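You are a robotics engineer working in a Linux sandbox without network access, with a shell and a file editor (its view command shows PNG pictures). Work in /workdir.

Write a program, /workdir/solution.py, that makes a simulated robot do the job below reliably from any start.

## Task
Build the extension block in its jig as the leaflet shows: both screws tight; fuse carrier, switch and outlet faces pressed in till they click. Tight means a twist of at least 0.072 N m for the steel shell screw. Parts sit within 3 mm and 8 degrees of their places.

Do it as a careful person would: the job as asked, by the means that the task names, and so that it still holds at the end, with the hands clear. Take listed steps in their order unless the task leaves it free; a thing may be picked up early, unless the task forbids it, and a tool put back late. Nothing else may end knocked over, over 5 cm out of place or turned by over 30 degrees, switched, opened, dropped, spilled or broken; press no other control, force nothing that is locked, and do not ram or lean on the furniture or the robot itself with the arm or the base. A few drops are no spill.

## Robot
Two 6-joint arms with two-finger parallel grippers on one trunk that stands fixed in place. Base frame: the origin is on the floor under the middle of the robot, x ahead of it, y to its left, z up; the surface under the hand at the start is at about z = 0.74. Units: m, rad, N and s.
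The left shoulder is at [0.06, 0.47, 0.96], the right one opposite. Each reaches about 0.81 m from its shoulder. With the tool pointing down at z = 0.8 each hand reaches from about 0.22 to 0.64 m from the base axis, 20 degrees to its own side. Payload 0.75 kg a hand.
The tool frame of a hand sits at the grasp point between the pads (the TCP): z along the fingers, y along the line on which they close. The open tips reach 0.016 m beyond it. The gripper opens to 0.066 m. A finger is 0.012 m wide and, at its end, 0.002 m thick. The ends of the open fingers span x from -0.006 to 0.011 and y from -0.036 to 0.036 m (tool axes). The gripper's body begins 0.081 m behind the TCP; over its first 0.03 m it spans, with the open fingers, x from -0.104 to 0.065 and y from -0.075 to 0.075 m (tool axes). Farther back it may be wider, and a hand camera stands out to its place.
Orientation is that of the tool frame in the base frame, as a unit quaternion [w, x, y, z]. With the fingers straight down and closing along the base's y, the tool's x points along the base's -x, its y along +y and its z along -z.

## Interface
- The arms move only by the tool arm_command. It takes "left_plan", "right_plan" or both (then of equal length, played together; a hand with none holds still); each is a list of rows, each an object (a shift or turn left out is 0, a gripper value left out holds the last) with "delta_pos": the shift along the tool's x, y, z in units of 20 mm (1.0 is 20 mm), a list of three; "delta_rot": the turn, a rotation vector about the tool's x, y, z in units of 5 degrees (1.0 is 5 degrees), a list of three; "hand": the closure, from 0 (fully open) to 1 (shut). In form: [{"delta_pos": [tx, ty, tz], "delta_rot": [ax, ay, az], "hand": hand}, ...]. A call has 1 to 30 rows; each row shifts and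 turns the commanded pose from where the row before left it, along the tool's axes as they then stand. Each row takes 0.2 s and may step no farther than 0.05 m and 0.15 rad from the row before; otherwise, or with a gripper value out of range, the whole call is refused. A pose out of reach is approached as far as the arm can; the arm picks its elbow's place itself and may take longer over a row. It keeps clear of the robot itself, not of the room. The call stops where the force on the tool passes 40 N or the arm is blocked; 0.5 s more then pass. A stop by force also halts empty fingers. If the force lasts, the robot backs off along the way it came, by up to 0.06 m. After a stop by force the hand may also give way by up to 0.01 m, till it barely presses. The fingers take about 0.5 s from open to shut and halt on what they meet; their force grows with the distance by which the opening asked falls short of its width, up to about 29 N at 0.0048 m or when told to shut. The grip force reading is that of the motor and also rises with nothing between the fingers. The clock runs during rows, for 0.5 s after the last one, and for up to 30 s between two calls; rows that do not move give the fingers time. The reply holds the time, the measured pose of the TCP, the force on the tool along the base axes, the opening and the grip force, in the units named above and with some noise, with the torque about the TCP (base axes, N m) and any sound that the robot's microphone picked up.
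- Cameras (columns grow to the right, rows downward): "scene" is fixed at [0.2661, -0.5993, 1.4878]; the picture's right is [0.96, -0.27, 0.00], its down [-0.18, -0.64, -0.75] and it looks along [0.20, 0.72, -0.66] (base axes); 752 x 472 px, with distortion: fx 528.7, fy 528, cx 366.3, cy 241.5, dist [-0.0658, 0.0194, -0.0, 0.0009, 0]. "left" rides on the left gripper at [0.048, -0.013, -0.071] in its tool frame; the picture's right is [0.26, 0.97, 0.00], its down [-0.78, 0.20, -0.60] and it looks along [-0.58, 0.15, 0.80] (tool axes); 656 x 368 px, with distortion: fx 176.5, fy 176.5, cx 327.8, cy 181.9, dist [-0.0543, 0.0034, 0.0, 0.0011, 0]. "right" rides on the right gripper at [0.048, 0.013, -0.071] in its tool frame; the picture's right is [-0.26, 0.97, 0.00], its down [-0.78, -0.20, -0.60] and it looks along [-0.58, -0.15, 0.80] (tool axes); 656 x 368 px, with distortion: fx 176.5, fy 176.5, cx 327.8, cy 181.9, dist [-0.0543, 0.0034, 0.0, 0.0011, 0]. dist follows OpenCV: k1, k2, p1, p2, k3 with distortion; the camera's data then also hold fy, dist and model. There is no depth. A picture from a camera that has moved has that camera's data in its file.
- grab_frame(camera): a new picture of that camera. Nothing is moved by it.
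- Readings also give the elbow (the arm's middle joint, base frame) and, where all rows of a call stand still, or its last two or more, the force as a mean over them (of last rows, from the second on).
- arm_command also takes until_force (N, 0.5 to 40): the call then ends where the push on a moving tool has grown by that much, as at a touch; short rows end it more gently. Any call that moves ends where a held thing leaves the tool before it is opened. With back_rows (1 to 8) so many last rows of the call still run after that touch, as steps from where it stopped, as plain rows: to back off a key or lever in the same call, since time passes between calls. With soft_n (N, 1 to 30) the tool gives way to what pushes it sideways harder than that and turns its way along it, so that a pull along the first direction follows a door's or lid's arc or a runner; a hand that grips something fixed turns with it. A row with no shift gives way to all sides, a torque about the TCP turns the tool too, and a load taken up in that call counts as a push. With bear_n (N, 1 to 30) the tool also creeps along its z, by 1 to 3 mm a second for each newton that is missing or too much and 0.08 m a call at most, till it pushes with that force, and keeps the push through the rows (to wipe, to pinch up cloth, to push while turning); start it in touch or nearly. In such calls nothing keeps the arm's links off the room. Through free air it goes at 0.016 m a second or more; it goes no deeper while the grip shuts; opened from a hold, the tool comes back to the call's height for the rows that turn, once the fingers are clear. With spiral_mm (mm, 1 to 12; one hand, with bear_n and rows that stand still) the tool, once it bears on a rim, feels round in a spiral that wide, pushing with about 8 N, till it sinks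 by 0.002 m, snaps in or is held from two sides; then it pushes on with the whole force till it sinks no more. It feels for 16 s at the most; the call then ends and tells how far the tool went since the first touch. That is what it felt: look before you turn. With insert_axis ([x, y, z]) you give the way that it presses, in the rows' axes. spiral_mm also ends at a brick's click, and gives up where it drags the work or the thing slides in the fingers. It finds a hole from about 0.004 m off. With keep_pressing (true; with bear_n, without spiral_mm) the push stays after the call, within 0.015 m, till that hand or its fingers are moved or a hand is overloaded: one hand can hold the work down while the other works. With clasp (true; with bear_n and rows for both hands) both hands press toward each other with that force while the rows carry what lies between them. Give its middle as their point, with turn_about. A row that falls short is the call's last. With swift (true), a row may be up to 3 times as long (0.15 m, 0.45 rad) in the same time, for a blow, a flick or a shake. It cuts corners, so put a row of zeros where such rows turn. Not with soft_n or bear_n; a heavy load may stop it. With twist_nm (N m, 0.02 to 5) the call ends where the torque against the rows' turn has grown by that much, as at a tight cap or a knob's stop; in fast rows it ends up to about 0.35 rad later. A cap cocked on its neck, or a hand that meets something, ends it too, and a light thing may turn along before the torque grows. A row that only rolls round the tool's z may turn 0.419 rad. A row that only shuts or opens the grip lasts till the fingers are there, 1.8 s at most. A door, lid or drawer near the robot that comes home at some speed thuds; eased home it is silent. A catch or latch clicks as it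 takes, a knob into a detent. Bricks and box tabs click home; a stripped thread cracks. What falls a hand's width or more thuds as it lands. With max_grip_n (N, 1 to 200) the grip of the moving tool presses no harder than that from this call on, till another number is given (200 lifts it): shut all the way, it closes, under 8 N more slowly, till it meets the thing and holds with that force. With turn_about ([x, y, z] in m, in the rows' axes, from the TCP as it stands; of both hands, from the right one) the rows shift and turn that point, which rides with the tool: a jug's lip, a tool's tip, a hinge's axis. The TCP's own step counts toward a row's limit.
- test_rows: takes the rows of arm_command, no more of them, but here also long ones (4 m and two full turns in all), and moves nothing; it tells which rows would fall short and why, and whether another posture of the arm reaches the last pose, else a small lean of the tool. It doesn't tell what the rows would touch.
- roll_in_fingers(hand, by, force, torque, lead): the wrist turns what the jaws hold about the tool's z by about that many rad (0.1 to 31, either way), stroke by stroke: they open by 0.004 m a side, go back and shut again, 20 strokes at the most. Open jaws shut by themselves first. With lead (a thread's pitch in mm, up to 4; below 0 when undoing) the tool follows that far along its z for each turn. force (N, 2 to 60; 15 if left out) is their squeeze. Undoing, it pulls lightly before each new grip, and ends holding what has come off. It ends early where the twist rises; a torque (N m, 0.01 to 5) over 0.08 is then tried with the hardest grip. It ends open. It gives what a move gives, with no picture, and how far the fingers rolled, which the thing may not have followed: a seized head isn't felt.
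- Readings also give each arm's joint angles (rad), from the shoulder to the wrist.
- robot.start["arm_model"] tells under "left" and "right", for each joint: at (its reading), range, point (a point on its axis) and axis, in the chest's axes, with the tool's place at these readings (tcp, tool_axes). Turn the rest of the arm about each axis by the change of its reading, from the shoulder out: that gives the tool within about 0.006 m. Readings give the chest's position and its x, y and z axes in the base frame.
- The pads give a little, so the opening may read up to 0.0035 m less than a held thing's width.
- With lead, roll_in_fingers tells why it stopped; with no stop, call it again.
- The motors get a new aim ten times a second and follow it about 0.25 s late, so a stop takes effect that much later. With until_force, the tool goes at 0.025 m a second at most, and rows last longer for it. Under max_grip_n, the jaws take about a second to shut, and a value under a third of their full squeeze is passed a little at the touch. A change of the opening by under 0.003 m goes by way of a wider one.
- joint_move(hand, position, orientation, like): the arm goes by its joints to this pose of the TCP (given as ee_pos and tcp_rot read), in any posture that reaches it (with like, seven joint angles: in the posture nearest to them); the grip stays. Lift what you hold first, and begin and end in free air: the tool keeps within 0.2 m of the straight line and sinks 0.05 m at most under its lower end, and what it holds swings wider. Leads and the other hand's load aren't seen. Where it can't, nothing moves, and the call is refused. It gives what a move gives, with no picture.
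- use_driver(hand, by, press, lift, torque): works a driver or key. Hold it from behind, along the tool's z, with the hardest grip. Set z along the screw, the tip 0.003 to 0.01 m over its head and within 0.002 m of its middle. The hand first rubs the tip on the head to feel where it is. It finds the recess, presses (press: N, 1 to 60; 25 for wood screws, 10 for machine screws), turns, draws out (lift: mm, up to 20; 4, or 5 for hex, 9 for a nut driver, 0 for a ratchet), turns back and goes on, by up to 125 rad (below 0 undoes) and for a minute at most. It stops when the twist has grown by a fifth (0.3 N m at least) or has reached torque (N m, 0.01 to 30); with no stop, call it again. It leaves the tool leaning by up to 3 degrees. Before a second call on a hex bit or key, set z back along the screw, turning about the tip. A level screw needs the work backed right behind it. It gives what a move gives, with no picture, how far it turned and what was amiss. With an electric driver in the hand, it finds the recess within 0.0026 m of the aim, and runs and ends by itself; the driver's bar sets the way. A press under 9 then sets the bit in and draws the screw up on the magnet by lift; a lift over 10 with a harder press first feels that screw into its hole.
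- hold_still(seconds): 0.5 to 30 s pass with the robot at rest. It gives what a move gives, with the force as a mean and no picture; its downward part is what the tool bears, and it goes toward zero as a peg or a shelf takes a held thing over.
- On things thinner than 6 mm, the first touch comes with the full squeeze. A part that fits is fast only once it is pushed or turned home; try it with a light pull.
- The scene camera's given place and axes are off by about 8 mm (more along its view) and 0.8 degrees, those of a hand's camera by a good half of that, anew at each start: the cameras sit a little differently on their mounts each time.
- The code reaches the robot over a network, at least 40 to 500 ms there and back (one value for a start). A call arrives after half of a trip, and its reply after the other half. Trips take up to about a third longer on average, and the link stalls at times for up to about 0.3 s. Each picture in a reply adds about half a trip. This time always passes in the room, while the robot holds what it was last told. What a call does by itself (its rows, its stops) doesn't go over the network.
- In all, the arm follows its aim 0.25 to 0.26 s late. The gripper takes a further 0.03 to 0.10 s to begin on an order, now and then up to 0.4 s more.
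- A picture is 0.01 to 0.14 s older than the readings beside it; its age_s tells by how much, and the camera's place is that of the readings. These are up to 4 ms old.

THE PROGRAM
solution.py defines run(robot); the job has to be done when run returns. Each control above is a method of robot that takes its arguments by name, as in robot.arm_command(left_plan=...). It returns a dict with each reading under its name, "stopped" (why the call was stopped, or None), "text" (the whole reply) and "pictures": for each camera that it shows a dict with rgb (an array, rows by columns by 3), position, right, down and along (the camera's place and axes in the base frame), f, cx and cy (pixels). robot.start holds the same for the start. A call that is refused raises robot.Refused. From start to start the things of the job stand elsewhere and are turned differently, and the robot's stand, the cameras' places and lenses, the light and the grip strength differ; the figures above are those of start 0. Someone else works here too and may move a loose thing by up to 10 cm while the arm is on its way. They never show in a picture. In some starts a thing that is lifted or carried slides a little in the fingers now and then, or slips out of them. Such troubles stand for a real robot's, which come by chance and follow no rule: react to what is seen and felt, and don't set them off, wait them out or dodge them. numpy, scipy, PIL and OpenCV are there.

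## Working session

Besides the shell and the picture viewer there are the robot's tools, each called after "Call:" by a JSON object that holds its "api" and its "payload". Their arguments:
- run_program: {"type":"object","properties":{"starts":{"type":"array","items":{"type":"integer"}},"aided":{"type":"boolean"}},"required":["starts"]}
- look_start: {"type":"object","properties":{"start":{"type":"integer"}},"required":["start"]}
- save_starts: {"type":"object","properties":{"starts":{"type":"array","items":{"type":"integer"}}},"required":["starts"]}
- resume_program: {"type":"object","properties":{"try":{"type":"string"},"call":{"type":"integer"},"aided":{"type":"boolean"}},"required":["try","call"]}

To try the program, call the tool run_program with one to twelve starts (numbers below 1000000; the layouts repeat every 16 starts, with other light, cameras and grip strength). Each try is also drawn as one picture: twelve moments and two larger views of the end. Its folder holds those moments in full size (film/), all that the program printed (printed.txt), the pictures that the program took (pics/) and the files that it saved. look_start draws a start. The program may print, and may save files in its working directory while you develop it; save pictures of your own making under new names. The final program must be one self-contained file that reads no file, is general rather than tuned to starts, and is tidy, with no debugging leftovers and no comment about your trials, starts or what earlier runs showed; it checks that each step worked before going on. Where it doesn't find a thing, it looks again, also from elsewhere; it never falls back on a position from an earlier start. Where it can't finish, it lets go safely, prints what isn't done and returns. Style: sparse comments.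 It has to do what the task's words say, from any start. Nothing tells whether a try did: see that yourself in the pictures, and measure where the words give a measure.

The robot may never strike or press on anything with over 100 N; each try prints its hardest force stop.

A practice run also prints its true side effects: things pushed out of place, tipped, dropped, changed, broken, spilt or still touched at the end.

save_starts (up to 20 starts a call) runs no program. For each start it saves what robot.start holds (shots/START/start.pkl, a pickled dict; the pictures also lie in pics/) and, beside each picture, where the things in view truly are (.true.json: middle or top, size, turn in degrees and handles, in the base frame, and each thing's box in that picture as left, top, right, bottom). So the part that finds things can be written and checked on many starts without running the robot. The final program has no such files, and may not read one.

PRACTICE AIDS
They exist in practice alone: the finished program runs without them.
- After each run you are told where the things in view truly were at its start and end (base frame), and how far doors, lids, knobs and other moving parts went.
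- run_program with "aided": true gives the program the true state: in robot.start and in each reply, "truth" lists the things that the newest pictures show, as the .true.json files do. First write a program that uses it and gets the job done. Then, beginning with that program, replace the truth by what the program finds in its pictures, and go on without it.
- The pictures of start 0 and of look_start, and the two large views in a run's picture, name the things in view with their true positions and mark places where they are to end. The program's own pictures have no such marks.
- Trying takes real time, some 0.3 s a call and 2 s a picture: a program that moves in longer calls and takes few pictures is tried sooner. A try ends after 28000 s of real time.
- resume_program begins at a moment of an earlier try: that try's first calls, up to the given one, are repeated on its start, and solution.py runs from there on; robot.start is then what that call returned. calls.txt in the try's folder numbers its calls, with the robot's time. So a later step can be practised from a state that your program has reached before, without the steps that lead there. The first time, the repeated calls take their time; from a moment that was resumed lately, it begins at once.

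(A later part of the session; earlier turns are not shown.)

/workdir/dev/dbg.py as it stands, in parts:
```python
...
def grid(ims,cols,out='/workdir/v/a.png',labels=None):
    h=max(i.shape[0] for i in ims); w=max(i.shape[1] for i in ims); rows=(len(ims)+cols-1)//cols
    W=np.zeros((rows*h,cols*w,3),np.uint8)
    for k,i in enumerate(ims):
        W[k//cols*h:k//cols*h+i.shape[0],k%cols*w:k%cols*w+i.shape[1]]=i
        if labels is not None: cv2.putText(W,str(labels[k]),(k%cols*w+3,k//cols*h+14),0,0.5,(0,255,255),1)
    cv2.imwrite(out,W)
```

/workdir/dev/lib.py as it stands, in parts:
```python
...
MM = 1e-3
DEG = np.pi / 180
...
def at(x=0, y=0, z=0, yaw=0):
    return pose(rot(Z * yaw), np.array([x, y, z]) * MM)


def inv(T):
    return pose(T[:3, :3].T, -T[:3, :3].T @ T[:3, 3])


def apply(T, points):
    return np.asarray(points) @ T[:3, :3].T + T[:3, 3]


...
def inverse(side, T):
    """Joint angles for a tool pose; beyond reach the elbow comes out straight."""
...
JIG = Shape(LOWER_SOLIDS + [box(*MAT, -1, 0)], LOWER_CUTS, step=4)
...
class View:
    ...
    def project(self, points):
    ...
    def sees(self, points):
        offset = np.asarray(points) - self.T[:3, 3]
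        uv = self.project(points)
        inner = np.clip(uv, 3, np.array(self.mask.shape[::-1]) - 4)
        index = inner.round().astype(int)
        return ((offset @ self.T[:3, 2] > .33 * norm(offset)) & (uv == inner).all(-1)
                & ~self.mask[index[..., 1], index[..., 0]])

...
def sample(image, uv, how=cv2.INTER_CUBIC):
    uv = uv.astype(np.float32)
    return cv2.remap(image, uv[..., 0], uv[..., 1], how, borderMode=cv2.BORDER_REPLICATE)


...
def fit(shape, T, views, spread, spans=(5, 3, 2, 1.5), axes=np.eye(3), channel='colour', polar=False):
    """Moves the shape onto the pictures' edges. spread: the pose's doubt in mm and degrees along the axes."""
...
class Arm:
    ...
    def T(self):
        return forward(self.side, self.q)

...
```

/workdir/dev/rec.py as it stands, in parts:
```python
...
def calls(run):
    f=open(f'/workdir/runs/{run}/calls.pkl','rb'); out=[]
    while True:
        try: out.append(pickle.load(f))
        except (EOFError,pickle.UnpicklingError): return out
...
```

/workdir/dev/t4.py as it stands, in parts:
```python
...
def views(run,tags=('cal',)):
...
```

View /workdir/v/a.png

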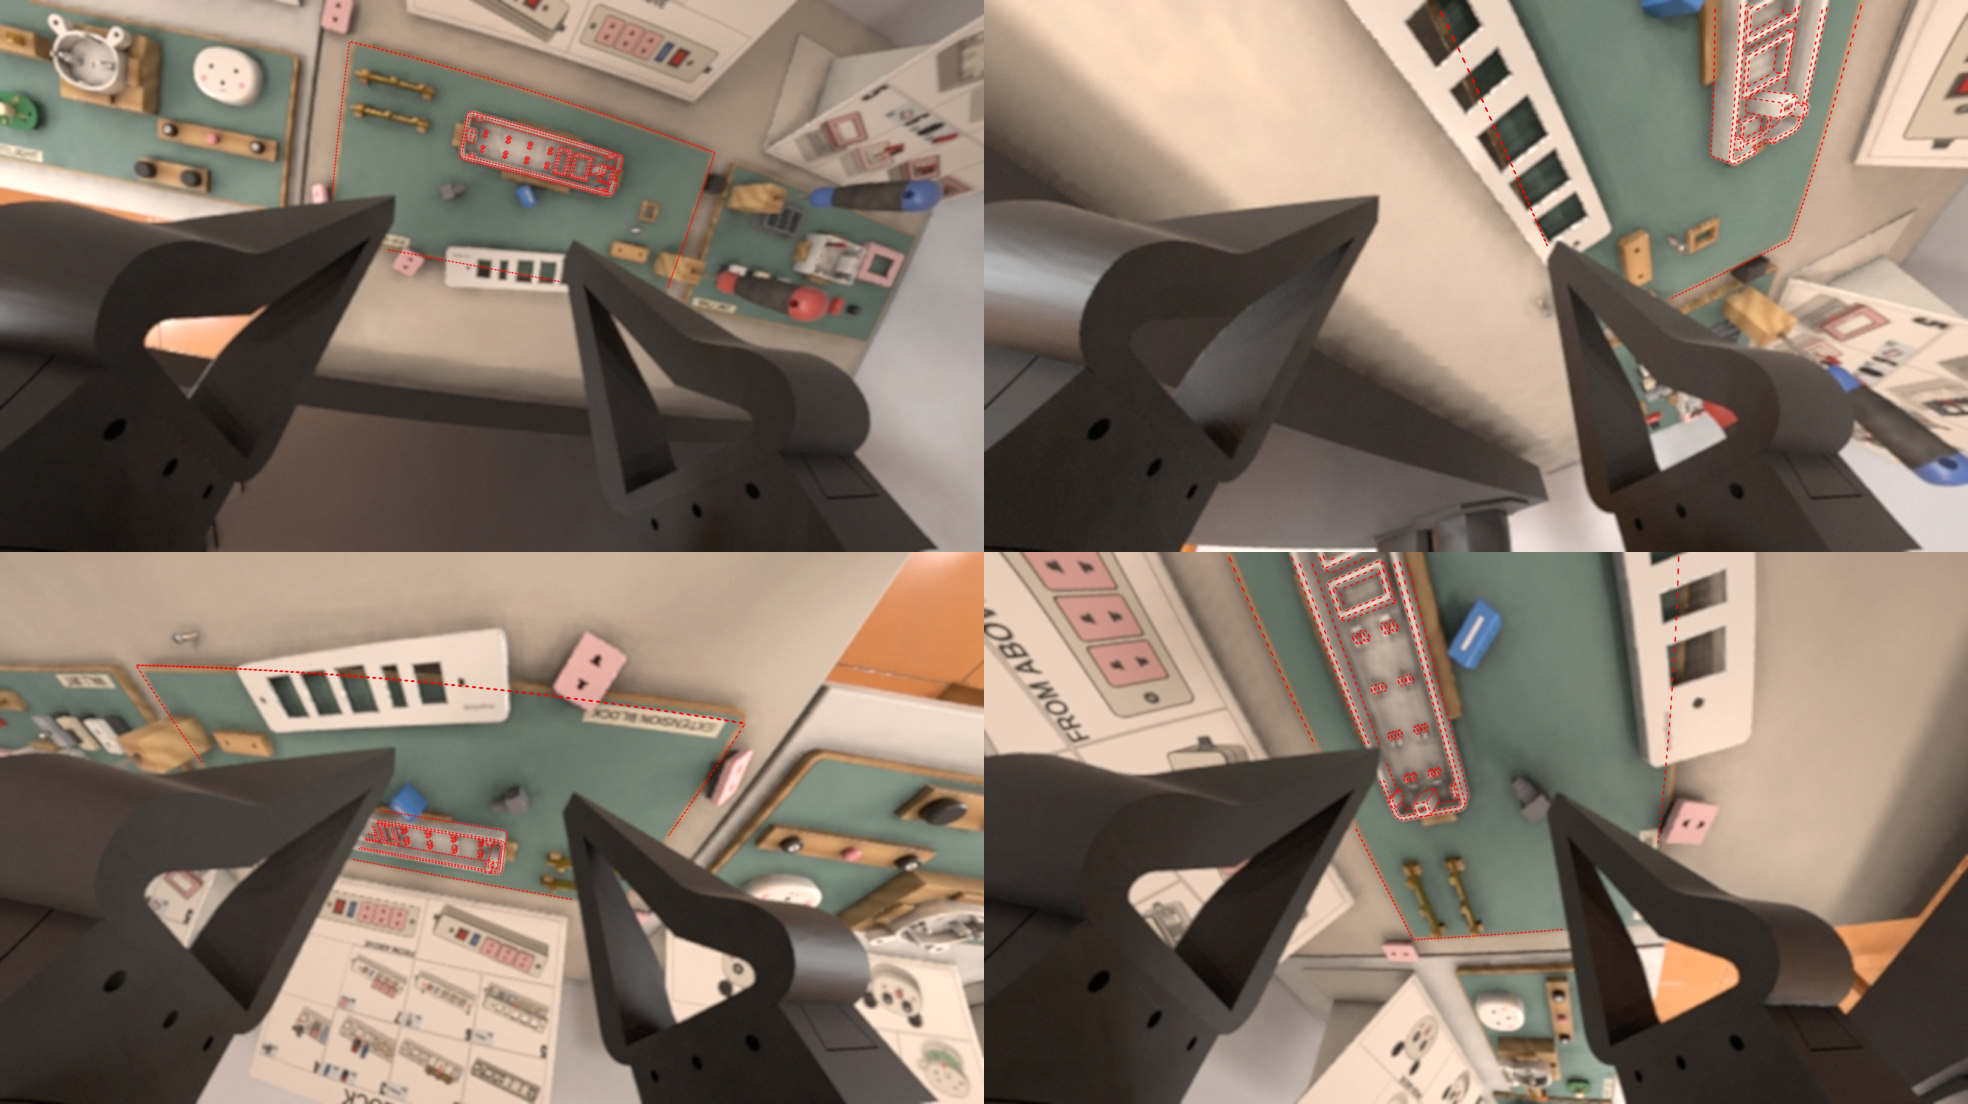

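```bash
cd /workdir/dev; cat > g3.py <<'E'
from dbg import *
from rec import *
for s in (0,2,3,7,9,11):
    S=pickle.load(open(f'S7_{s}.pkl','rb')); L=calls(f'007_start{s}')
    tr=[t for c in L for t in c[2].get('truth',[]) if t['name']=='lower block shell'][0]
    J=at(tr['centre'][0]*1e3,tr['centre'][1]*1e3,752,tr['yaw']*DEG); print(s,tr)
    k=[i for i,c in enumerate(L) if c[0]=='grab_frame']
    for v,i in zip(S.views,k):
        if not hasattr(v,'fix'): continue
        f=fit(JIG,v.T@v.fix.jig,[v],(5,5,5,2,2,2),(2,1.5),polar=True)
        if f.count<250: continue
        C=J@inv(v.fix.jig); T=C@inv(v.arm.seen_mount); h=v.arm.side
        dq=inverse(h,T)-v.read_q
        p=L[i][2]['pictures'][h]
        q0=np.delete(L[i-1][2][h+'_joint angles'],2); q1=np.delete(L[i][2][h+'_joint angles'],2)
        print(h[0],v.read_q.round(2),(dq*1e3).round(0),'age',p['age_s'],'moved',((q1-q0)*1e3).round(0), round(L[i][2]['time']-L[i-1][2]['time'],2))
E
python3 g3.py
```

```text
0 {'name': 'lower block shell', 'centre': [0.55, 0.045, 0.765], 'size': [0.22, 0.056, 0.027], 'yaw': -90.0, 'tilt': 0, 'foot_top_z': [0.752, 0.779]}Traceback (most recent call last):
  File "/workdir/dev/g3.py", line 15, in <module>
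    q0=np.delete(L[i-1][2][h+'_joint angles'],2); q1=np.delete(L[i][2][h+'_joint angles'],2)
                                                               ~~~~~~~^^^^^^^^^^^^^^^^^^^
KeyError: 'left_joint angles'
```

```bash
cd /workdir/dev; python3 -c "
from rec import *
L=calls('007_start0')
for c in L[1:4]: print(c[0],{k:v for k,v in c[2].items() if k not in('pictures','truth')},{k:{a:b for a,b in p.items() if a!='rgb'} for k,p in c[2]['pictures'].items()})
"; sed -i "s/    q0=.*/    q0=inverse(h,quaternion_pose(L[i-1][2][h+'_ee_pos'],L[i-1][2][h+'_tcp_rot'])); q1=v.read_q/; s/, round(L\[i\]\[2\]\['time'\].*/)/" g3.py; python3 g3.py
```

```text
arm_command {'stopped': None, 'text': "time: 4.2\nleft_ee_pos: [0.3679, 0.3598, 1.0871]\nleft_tcp_rot: [-0.009, -0.001, 1.0, 0.003]\nleft_ft_force: [-2.1, 0.2, -1.0]\nleft_torque: [-0.07, -0.06, -0.04]\nleft_gripper_width: 0.0659\nleft_grip_force: 0.1\nleft_joint angles: [0.344, -0.091, 0.0, 1.587, 0.0, 1.667, 0.346]\nleft_elbow: [0.0922, 0.4591, 1.2641]\nright_ee_pos: [0.2682, -0.4701, 1.0877]\nright_tcp_rot: [0.002, 0.0, 1.0, 0.009]\nright_ft_force: [6.6, 1.3, 5.0]\nright_torque: [-0.08, -0.11, -0.12]\nright_gripper_width: 0.0663\nright_grip_force: 0.1\nright_joint angles: [-0.017, -0.496, 0.0, 1.948, 0.017, 1.686, -0.014]\nright_elbow: [-0.0304, -0.4714, 1.2519]\nright joints allow a turn about the tool's z of: [2.967, -2.967]\nchest position: [-0.0001, 0.0001, 0.9598]\nchest axes: [[1.0, 0.0, 0.0], [0.0, 1.0, 0.0], [0.0, 0.0, 1.0]]", 'time': 4.2, 'left_ee_pos': [0.3679, 0.3598, 1.0871], 'left_tcp_rot': [-0.009, -0.001, 1.0, 0.003], 'left_ft_force': [-2.1, 0.2, -1.0], 'left_torque': [-0.07, -0.06, -0.04], 'left_gripper_width': 0.0659, 'left_grip_force': 0.1, 'left_joint angles': [0.344, -0.091, 0.0, 1.587, 0.0, 1.667, 0.346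], 'left_elbow': [0.0922, 0.4591, 1.2641], 'right_ee_pos': [0.2682, -0.4701, 1.0877], 'right_tcp_rot': [0.002, 0.0, 1.0, 0.009], 'right_ft_force': [6.6, 1.3, 5.0], 'right_torque': [-0.08, -0.11, -0.12], 'right_gripper_width': 0.0663, 'right_grip_force': 0.1, 'right_joint angles': [-0.017, -0.496, 0.0, 1.948, 0.017, 1.686, -0.014], 'right_elbow': [-0.0304, -0.4714, 1.2519], "right joints allow a turn about the tool's z of": [2.967, -2.967], 'chest position': [-0.0001, 0.0001, 0.9598], 'chest axes': [[1.0, 0.0, 0.0], [0.0, 1.0, 0.0], [0.0, 0.0, 1.0]]} {}
arm_command {'stopped': None, 'text': "time: 10.0\nleft_ee_pos: [0.44, 0.1306, 1.0487]\nleft_tcp_rot: [-0.005, 0.976, -0.002, 0.219]\nleft_ft_force: [-7.7, 8.2, -3.2]\nleft_torque: [0.0, 0.03, 0.09]\nleft_gripper_width: 0.0659\nleft_grip_force: 0.0\nleft_joint angles: [0.859, 0.319, 0.0, 1.241, -0.349, 1.304, -2.243]\nleft_elbow: [0.1595, 0.354, 1.2256]\nright_ee_pos: [0.2677, -0.4701, 1.0876]\nright_tcp_rot: [0.004, 0.001, 1.0, 0.009]\nright_ft_force: [5.4, 0.5, 3.9]\nright_torque: [-0.1, 0.09, -0.04]\nright_gripper_width: 0.0663\nright_grip_force: 0.1\nright_joint angles: [-0.017, -0.501, 0.0, 1.953, 0.017, 1.682, -0.016]\nright_elbow: [-0.0306, -0.4687, 1.2493]\nleft joints allow a turn about the tool's z of: [0.698, -5.236]\nchest position: [-0.0001, 0.0001, 0.9598]\nchest axes: [[1.0, 0.0, 0.0], [0.0, 1.0, 0.0], [0.0, 0.0, 1.0]]", 'time': 10.0, 'left_ee_pos': [0.44, 0.1306, 1.0487], 'left_tcp_rot': [-0.005, 0.976, -0.002, 0.219], 'left_ft_force': [-7.7, 8.2, -3.2], 'left_torque': [0.0, 0.03, 0.09], 'left_gripper_width': 0.0659, 'left_grip_force': 0.0, 'left_joint angles': [0.859, 0.319, 0.0, 1.241, -0.349, 1.304, -2.243], 'left_elbow': [0.1595, 0.354, 1.2256], 'right_ee_pos': [0.2677, -0.4701, 1.0876], 'right_tcp_rot':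 [0.004, 0.001, 1.0, 0.009], 'right_ft_force': [5.4, 0.5, 3.9], 'right_torque': [-0.1, 0.09, -0.04], 'right_gripper_width': 0.0663, 'right_grip_force': 0.1, 'right_joint angles': [-0.017, -0.501, 0.0, 1.953, 0.017, 1.682, -0.016], 'right_elbow': [-0.0306, -0.4687, 1.2493], "left joints allow a turn about the tool's z of": [0.698, -5.236], 'chest position': [-0.0001, 0.0001, 0.9598], 'chest axes': [[1.0, 0.0, 0.0], [0.0, 1.0, 0.0], [0.0, 0.0, 1.0]]} {}
grab_frame {'stopped': None, 'text': 'taken', 'taken': ''} {'left': {'position': array([0.4537, 0.1415, 1.1338]), 'right': array([ 0.2267, -0.9689,  0.0989]), 'down': array([-0.9578, -0.2032,  0.2036]), 'along': array([-0.1772, -0.1409, -0.974 ]), 'f': 176.5, 'cx': 327.8, 'cy': 181.9, 'fy': 176.5, 'dist': array([-0.0543,  0.0034,  0.    ,  0.0011,  0.    ]), 'model': 'radial', 'age_s': 0.016}}
0 {'name': 'lower block shell', 'centre': [0.55, 0.045, 0.765], 'size': [0.22, 0.056, 0.027], 'yaw': -90.0, 'tilt': 0, 'foot_top_z': [0.752, 0.779]}
l [-0.86  0.33  1.23  0.35  1.31  2.24] [ 32.   6. -11. -61.  -4.  58.] age 0.016 moved [-2.  7. -9.  5.  1. -1.]
l [-1.02  0.6   1.4   0.1   0.99  1.26] [  5.  -9.  -7. -38.  14.  21.] age 0.032 moved [ 2.  4. -7.  1.  4.  1.]
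l [-0.74  0.32  1.73 -0.07  0.91 -0.49] [-18. -10.  10.   5. -16. -37.] age 0.03 moved [ 1. -1.  2. -1. -2.  1.]
l [-0.67  0.72  1.16 -0.05  1.09 -1.72] [ 13.  15. -44. -36.  48.  22.] age 0.034 moved [-1. -2.  4.  0. -6. -3.]
l [-0.58  0.98  0.64  0.09  1.52  0.13] [  9.  36. -75. -30.  52.  26.] age 0.041 moved [  1.   5. -11.  -0.   7.   1.]
r [ 0.86  0.3   1.26 -0.34  1.28 -2.23] [-63.   5.  -2. 112.  23.   6.] age 0.031 moved [ 1.  1.  0. -4. -3.  3.]
r [ 1.    0.59  1.39 -0.66  0.87 -2.63] [-40.  -8.  23.  64.   7.  54.] age 0.03 moved [ 1.  2. -0. -6. -3.  6.]
r [ 0.84  1.03  0.59 -0.15  1.31 -2.76] [ -27.   66. -141.   62.  134.   39.] age 0.021 moved [ 1. -2.  3. -1. -6. -0.]
r [ 0.56  0.9   0.57  0.21  1.49 -1.07] [ -42.  192. -371.  100.  246.   93.] age 0.016 moved [ 2.  2. -4. -4. -1.  3.]
r [ 0.66  0.72  0.8  -0.1   1.53 -0.16] [-34.  20. -26.  77.  42.  35.] age 0.016 moved [-0.  5. -9. -1.  5. -1.]
r [ 0.95  0.68  1.2  -0.05  1.2  -0.05] [-19.  46. -73.  54.  71.  89.] age 0.022 moved [ 1.  4. -7. -3.  8.  3.]
r [0.91 0.38 1.7  0.05 0.93 0.27] [-54.  19. -31.  91.  60.   6.] age 0.02 moved [-1.  1. -2. -1. -0.  1.]
r [ 1.    0.23  2.07 -0.65  0.83 -0.58] [-26.  10. -59.  85. 111.   4.] age 0.042 moved [ 0.  3. -4. -4.  4.  2.]
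2 {'name': 'lower block shell', 'centre': [0.55, 0.045, 0.765], 'size': [0.22, 0.056, 0.027], 'yaw': -90.0, 'tilt': 0, 'foot_top_z': [0.752, 0.779]}
l [-0.85  0.31  1.25  0.34  1.3   2.24] [  -5.   68. -136.  -12.   76.   30.] age 0.053 moved [ 3. -3.  5. -2. -5.  3.]
l [-1.    0.57  1.46  0.06  0.97  1.28] [-12.  -5. -15.  -4.  -2.   1.] age 0.028 moved [ 0. -4.  9.  1. -7. -0.]
l [-0.48  0.44  1.7   0.    1.05  1.25] [-23. -13. -11.  24.  12. -25.] age 0.037 moved [ 0. -3.  6.  0. -4. -1.]
l [-0.78  0.26  1.97 -0.    0.91  0.05] [-39.  -5.  -3.  33. -15. -55.] age 0.035 moved [ -3.  -1.   3.   5.  -1. -12.]
l [-0.63  0.69  1.19 -0.11  1.1  -1.68] [-17.   2. -17.  22.   3. -26.] age 0.048 moved [ 1.  2. -4. -2.  3.  2.]
l [-0.73  0.97  0.67 -0.26  1.51 -0.81] [ -8.  31. -75.   3.  34. -25.] age 0.046 moved [-1.  2. -4.  1.  3. -2.]
l [-0.24  0.92  0.77 -0.29  1.37  2.69] [-11.   1.  18.   1. -20.  -3.] age 0.039 moved [ 3. -1.  4. -3. -4.  2.]
r [ 0.85  0.31  1.24 -0.33  1.3  -2.25] [-35.  10. -18.  28. -12. -96.] age 0.055 moved [ 1.  0.  0. -2. -0.  0.]
r [ 0.98  0.37  1.84 -0.39  0.79 -1.49] [ 17.  10.   3. -56. -19. -11.] age 0.055 moved [ 2. -0.  2. -3. -1.  3.]
r [ 1.07  0.35  1.85 -0.1   0.7  -1.77] [ -0. -19. -20. -23.  57. -77.] age 0.054 moved [ 1.  1. -2.  0.  2. -0.]
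r [ 1.    0.27  2.01 -0.53  0.9  -0.47] [ 17.  21. -54.  -7.  55. -76.] age 0.038 moved [ 1.  0.  1. -1. -0. -1.]
r [ 0.48  0.72  0.93 -0.14  1.03 -0.42] [ 23. -19.  42. -51. -36. -16.] age 0.045 moved [ 0.  3. -7. -1.  5. -1.]
r [0.54 0.85 0.67 0.08 1.53 0.86] [ -2.  34. -54.  -2.  24. -50.] age 0.053 moved [ 0. -1.  0. -1. -0. -2.]
r [ 0.7   0.96  0.71  0.02  0.98 -2.46] [  -0.   60. -114.   -0.   78.  -48.] age 0.03 moved [ 0.  1. -2.  1.  0. -4.]
r [ 0.82  0.88  0.86 -0.05  1.25 -2.63] [ -1.   5. -17.  -5.   5. -57.] age 0.026 moved [ 1. -5. 10. -1. -6.  2.]
3 {'name': 'lower block shell', 'centre': [0.6, -0.055, 0.765], 'size': [0.22, 0.056, 0.027], 'yaw': -90.0, 'tilt': 0, 'foot_top_z': [0.752, 0.779]}
l [-0.85  0.32  1.23  0.33  1.3   2.25] [-33.  45. -87.  55. 103.  62.] age 0.035 moved [ 4.  3. -6. -1.  2.  6.]
l [-0.79  0.66  1.35  0.04  0.58  1.92] [-10.  27. -65.  28.  94.  74.] age 0.032 moved [ 4.  2. -2. -5.  1.  6.]
l [-0.62  0.9   0.72  0.22  0.91  1.64] [   2.  151. -299.  -19.  218.  126.] age 0.055 moved [ 2.  3. -6. -2.  1.  4.]
l [-0.57  0.93  0.77  0.09  1.55  2.1 ] [  -6.  117. -223.   19.  175.   94.] age 0.023 moved [ 3.  2. -4. -0.  5.  4.]
l [-0.76  0.81  0.95 -0.02  1.34 -0.97] [-21.  18. -32.  50.  51.  44.] age 0.042 moved [-0.  1. -3.  1.  0.  1.]
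l [-0.67  0.93  0.61 -0.01  1.4  -2.04] [  -2.  207. -416.   21.  279.   77.] age 0.023 moved [  0.  10. -20.   2.   9.   0.]
r [ 0.86  0.31  1.25 -0.34  1.3  -2.24] [ -5. -45.  79.   5. -68.  39.] age 0.034 moved [ 1.  2. -1. -1. -2.  1.]
r [ 0.73  0.38  1.7  -0.05  1.11 -1.64] [ -7.  -8.  18.  10. -34.  11.] age 0.039 moved [ 1.  1. -0.  1. -2.  1.]
r [ 0.77  0.21  2.12 -0.54  0.89 -1.01] [-11. -29.  23.  -2. -14.  -5.] age 0.035 moved [ 1.  1.  1. -5. -2.  3.]
r [ 1.01  0.73  1.28 -0.68  1.19 -1.63] [ -3. -28.  45.   6. -47.  37.] age 0.037 moved [-0.  2. -2. -3. -1.  0.]
r [ 0.7   0.87  0.87 -0.13  1.18 -2.85] [-11.  13. -42.  32.  33.  11.] age 0.025 moved [ 1. -1.  4.  4. -5. -2.]
r [0.43 0.84 0.96 0.17 0.93 0.22] [ -1. -18.  35.  12. -36.  23.] age 0.039 moved [-0.  3. -6.  1.  4. -2.]
7 {'name': 'lower block shell', 'centre': [0.55, -0.005, 0.765], 'size': [0.22, 0.056, 0.027], 'yaw': -90.0, 'tilt': 0, 'foot_top_z': [0.752, 0.779]}
l [-0.86  0.31  1.25  0.34  1.29  2.24] [  55.   85. -179. -114.  130.   71.] age 0.044 moved [ 1. -4.  6. -1. -5.  0.]
l [-0.55  0.62  1.48  0.7   0.79  1.55] [  34.    5.  -17. -110.   13.   51.] age 0.024 moved [ 1. -3.  6.  3. -6. -5.]
l [-1.09  0.79  0.97  0.22  1.44  1.22] [ 23.   6. -30. -71.  30.  11.] age 0.028 moved [-2. -6. 11.  2. -7. -2.]
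l [-0.82  0.96  0.7   0.09  1.77 -0.17] [ 19.  22. -61. -64.  54.  -5.] age 0.029 moved [-1. -4.  8.  1. -5. -1.]
l [-0.48  1.02  0.67 -0.58  1.4  -0.41] [  28.   57. -115.  -66.   75.  -36.] age 0.05 moved [-0. -0.  1. -1.  0.  0.]
r [ 0.86  0.31  1.25 -0.35  1.3  -2.24] [-68.  10. -23. 112.  24. -96.] age 0.049 moved [ 0. -1.  2. -2. -2. -6.]
r [ 0.91  0.23  2.01 -0.46  0.86 -0.97] [ -64.  -21.   20.   77.   -7. -114.] age 0.044 moved [ 1.  0.  1. -3.  3.  1.]
r [ 1.05  0.7   1.23 -0.34  1.64 -0.67] [ -28.   58. -101.   46.  101.  -58.] age 0.03 moved [ 1. -1.  2. -0.  1. -1.]
r [ 0.85  0.78  1.07 -0.15  1.22 -0.55] [-21.  15. -34.  48.  49. -31.] age 0.053 moved [ 1. -1.  2. -1.  1.  2.]
r [ 0.89  0.92  0.88 -0.69  1.19 -1.71] [-31.  15. -28.  74.  30. -63.] age 0.053 moved [-0. -2.  5. -4.  1.  1.]
r [ 0.59  0.89  0.88 -0.58  1.26 -1.53] [-30.  13. -16.  82.  15. -49.] age 0.048 moved [-0. -2.  5. -3.  0.  2.]
r [ 0.65  0.95  0.75 -0.18  0.91  1.38] [-41.  47. -94. 111.  86. -79.] age 0.045 moved [ -1.   4. -10.   2.   7.  -5.]
9 {'name': 'lower block shell', 'centre': [0.55, 0.045, 0.765], 'size': [0.22, 0.056, 0.027], 'yaw': -90.0, 'tilt': 0, 'foot_top_z': [0.752, 0.779]}
l [-0.86  0.32  1.23  0.33  1.3   2.24] [-18. -21.  49.  31. -49. -45.] age 0.027 moved [ 0.  6. -9. -2.  2.  2.]
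l [-0.48  0.51  1.55 -0.03  1.15  1.27] [-17.  -5. -10.  25.  17. -50.] age 0.041 moved [-0.  3. -6.  0.  4. -1.]
l [-0.71  0.39  1.6  -0.13  0.96 -0.41] [-29.  -2.  -5.  38.  -6. -83.] age 0.041 moved [ 0.  0. -0.  1. -0.  1.]
l [-1.07  0.37  1.75  0.26  0.87 -1.2 ] [  7.  -1. -19. -25.   8.  12.] age 0.023 moved [ 0.  1. -2.  1.  3.  3.]
l [-0.65  0.81  0.96 -0.11  1.2  -1.68] [-21. -18.  39.  40. -47. -52.] age 0.052 moved [-2.  1. -2.  1.  2. -2.]
l [-0.38  0.72  1.09 -0.08  1.13 -2.5 ] [  4.  14.  -6. -12.  -3. -19.] age 0.038 moved [-3.  3. -5.  1.  3. -1.]
l [-0.5   0.97  0.76 -0.66  1.38 -0.35] [ -3.  13. -17.   3.  -0. -32.] age 0.023 moved [-1.  2. -4.  0.  1. -2.]
r [ 0.85  0.31  1.24 -0.34  1.29 -2.24] [-56.  14. -22.  91.  21. -47.] age 0.025 moved [-0.  2. -4. -0. -1. -3.]
r [ 0.94  0.6   1.31 -0.12  1.31 -1.07] [-18.   1.  16.  34. -13.   2.] age 0.037 moved [-1.  2. -5. -1.  3. -4.]
r [ 0.94  0.71  1.14 -0.01  1.25  0.01] [-14.  34. -60.  32.  46.   9.] age 0.053 moved [-0. -1. -1. -1.  1.  0.]
r [ 1.02  0.27  2.04 -0.62  0.86 -0.49] [-27.  -5. -17.  65.  31. -34.] age 0.027 moved [-2.  0. -2.  3. -0. -5.]
r [ 0.76  0.99  0.6  -0.17  1.09  2.27] [-24.   3.  -5.  50.  14. -12.] age 0.033 moved [  0.   6. -14.   3.   9.  -2.]
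r [ 0.71  1.01  0.63 -0.04  0.99 -2.53] [-20.  32. -57.  47.  60.  -5.] age 0.034 moved [  0.   6. -14.   1.   5.  -3.]
r [ 0.82  0.91  0.82 -0.11  1.23 -2.71] [-35.  12. -35.  73.  48. -28.] age 0.039 moved [  0.   5. -11.   1.   6.  -2.]
11 {'name': 'lower block shell', 'centre': [0.55, 0.045, 0.765], 'size': [0.22, 0.056, 0.027], 'yaw': -90.0, 'tilt': 0, 'foot_top_z': [0.752, 0.779]}
l [-0.85  0.32  1.24  0.35  1.3   2.25] [ -14.  -61.  110.  -20. -102. -110.] age 0.109 moved [ 4.  4. -7.  1.  3.  6.]
l [-0.63  0.58  1.4   0.21  1.44  1.26] [ -2. -12.   1. -53.  -7. -86.] age 0.126 moved [ 3. -1.  2.  2. -0.  1.]
l [-0.3   0.33  1.78 -0.14  1.34 -0.13] [  -2.  -66.  113.  -62. -137.  -74.] age 0.103 moved [-1.  0.  1. -1.  0.  1.]
l [-1.11  0.36  1.72  0.33  0.95 -1.18] [ -16.    2.  -14.  -41.  -11. -122.] age 0.12 moved [-1.  2. -1. -0. -0. -1.]
l [-0.67  0.83  0.9  -0.03  1.27 -1.66] [  -1.  -63.  117.  -29. -114.  -86.] age 0.108 moved [-0.  4. -7. -2.  1. -0.]
l [-0.27  0.73  1.16 -0.32  1.09 -2.25] [ 18. -17.  44. -65. -46. -66.] age 0.119 moved [-1.  5. -7. -0. -1. -1.]
l [-0.51  0.94  0.8  -0.58  1.4  -0.33] [ 22. -18.  37. -68. -40. -58.] age 0.11 moved [-1. -1. -0.  1.  1. -1.]
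l [-0.27  0.98  0.69 -0.02  1.35  2.69] [   8.  -91.  163.  -37. -119.  -93.] age 0.121 moved [  1.   9. -16.   5.   6.   1.]
r [ 0.86  0.3   1.25 -0.33  1.3  -2.25] [-53.   4.  -1.  76.  -4. -75.] age 0.129 moved [-0. -0.  1.  1. -4.  1.]
r [ 0.94  0.62  1.28 -0.11  1.33 -1.05] [-12.  -0.  19.  19. -20. -24.] age 0.102 moved [ 1.  2. -1. -2. -1.  3.]
r [ 1.01  0.24  2.05 -0.59  0.87 -0.49] [-30.   2. -25.  64.  25. -78.] age 0.126 moved [ 1. -1.  0. -4. -2.  4.]
r [0.9  0.42 1.73 0.29 0.85 2.17] [-27.  11.  -9.  36.  13. -45.] age 0.11 moved [ 1. -1.  1.  1. -1.  1.]
r [ 0.75  0.93  0.72 -0.15  1.04  2.3 ] [-17.  -9.  19.  36.  -6. -33.] age 0.124 moved [-0.  3. -4.  1.  2.  0.]
r [0.58 0.85 0.69 0.02 1.5  0.87] [-25.  28. -45.  51.  33. -41.] age 0.107 moved [-0.  1. -2.  1.  1.  1.]
r [ 0.82  0.94  0.76 -0.09  1.26 -2.68] [-28.  17. -42.  58.  45. -50.] age 0.12 moved [ 1. -0.  1.  2. -2. -0.]
```

```bash
cd /workdir/dev; cat > g2.py <<'E'
from dbg import *
S=pickle.load(open('S7_0.pkl','rb'))
def ortho(v,T,x=(-300,300),y=(-200,110),r=1.5,z=0):
    xs,ys=np.meshgrid(np.arange(x[0],x[1],1/r),np.arange(y[1],y[0],-1/r))
    P=apply(T,np.stack([xs,ys,xs*0+z],-1)*MM); im=sample(v.rgb,v.project(P))[...,::-1]*v.sees(P)[...,None]
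    im=im.astype(np.uint8).copy()
    f=lambda a,b:(int((a-x[0])*r),int((y[1]-b)*r))
    cv2.rectangle(im,f(-265,77),f(265,-167),(0,0,255),1)
    return im
if __name__=='__main__':
    ims=[]
    for k in (0,2,10): 
        v=S.views[k]; ims+=[ortho(v,v.T@v.fix.jig),ortho(v,S.jig)]
    grid(ims,2)
E
python3 g2.py
```

```text
(no output)
```

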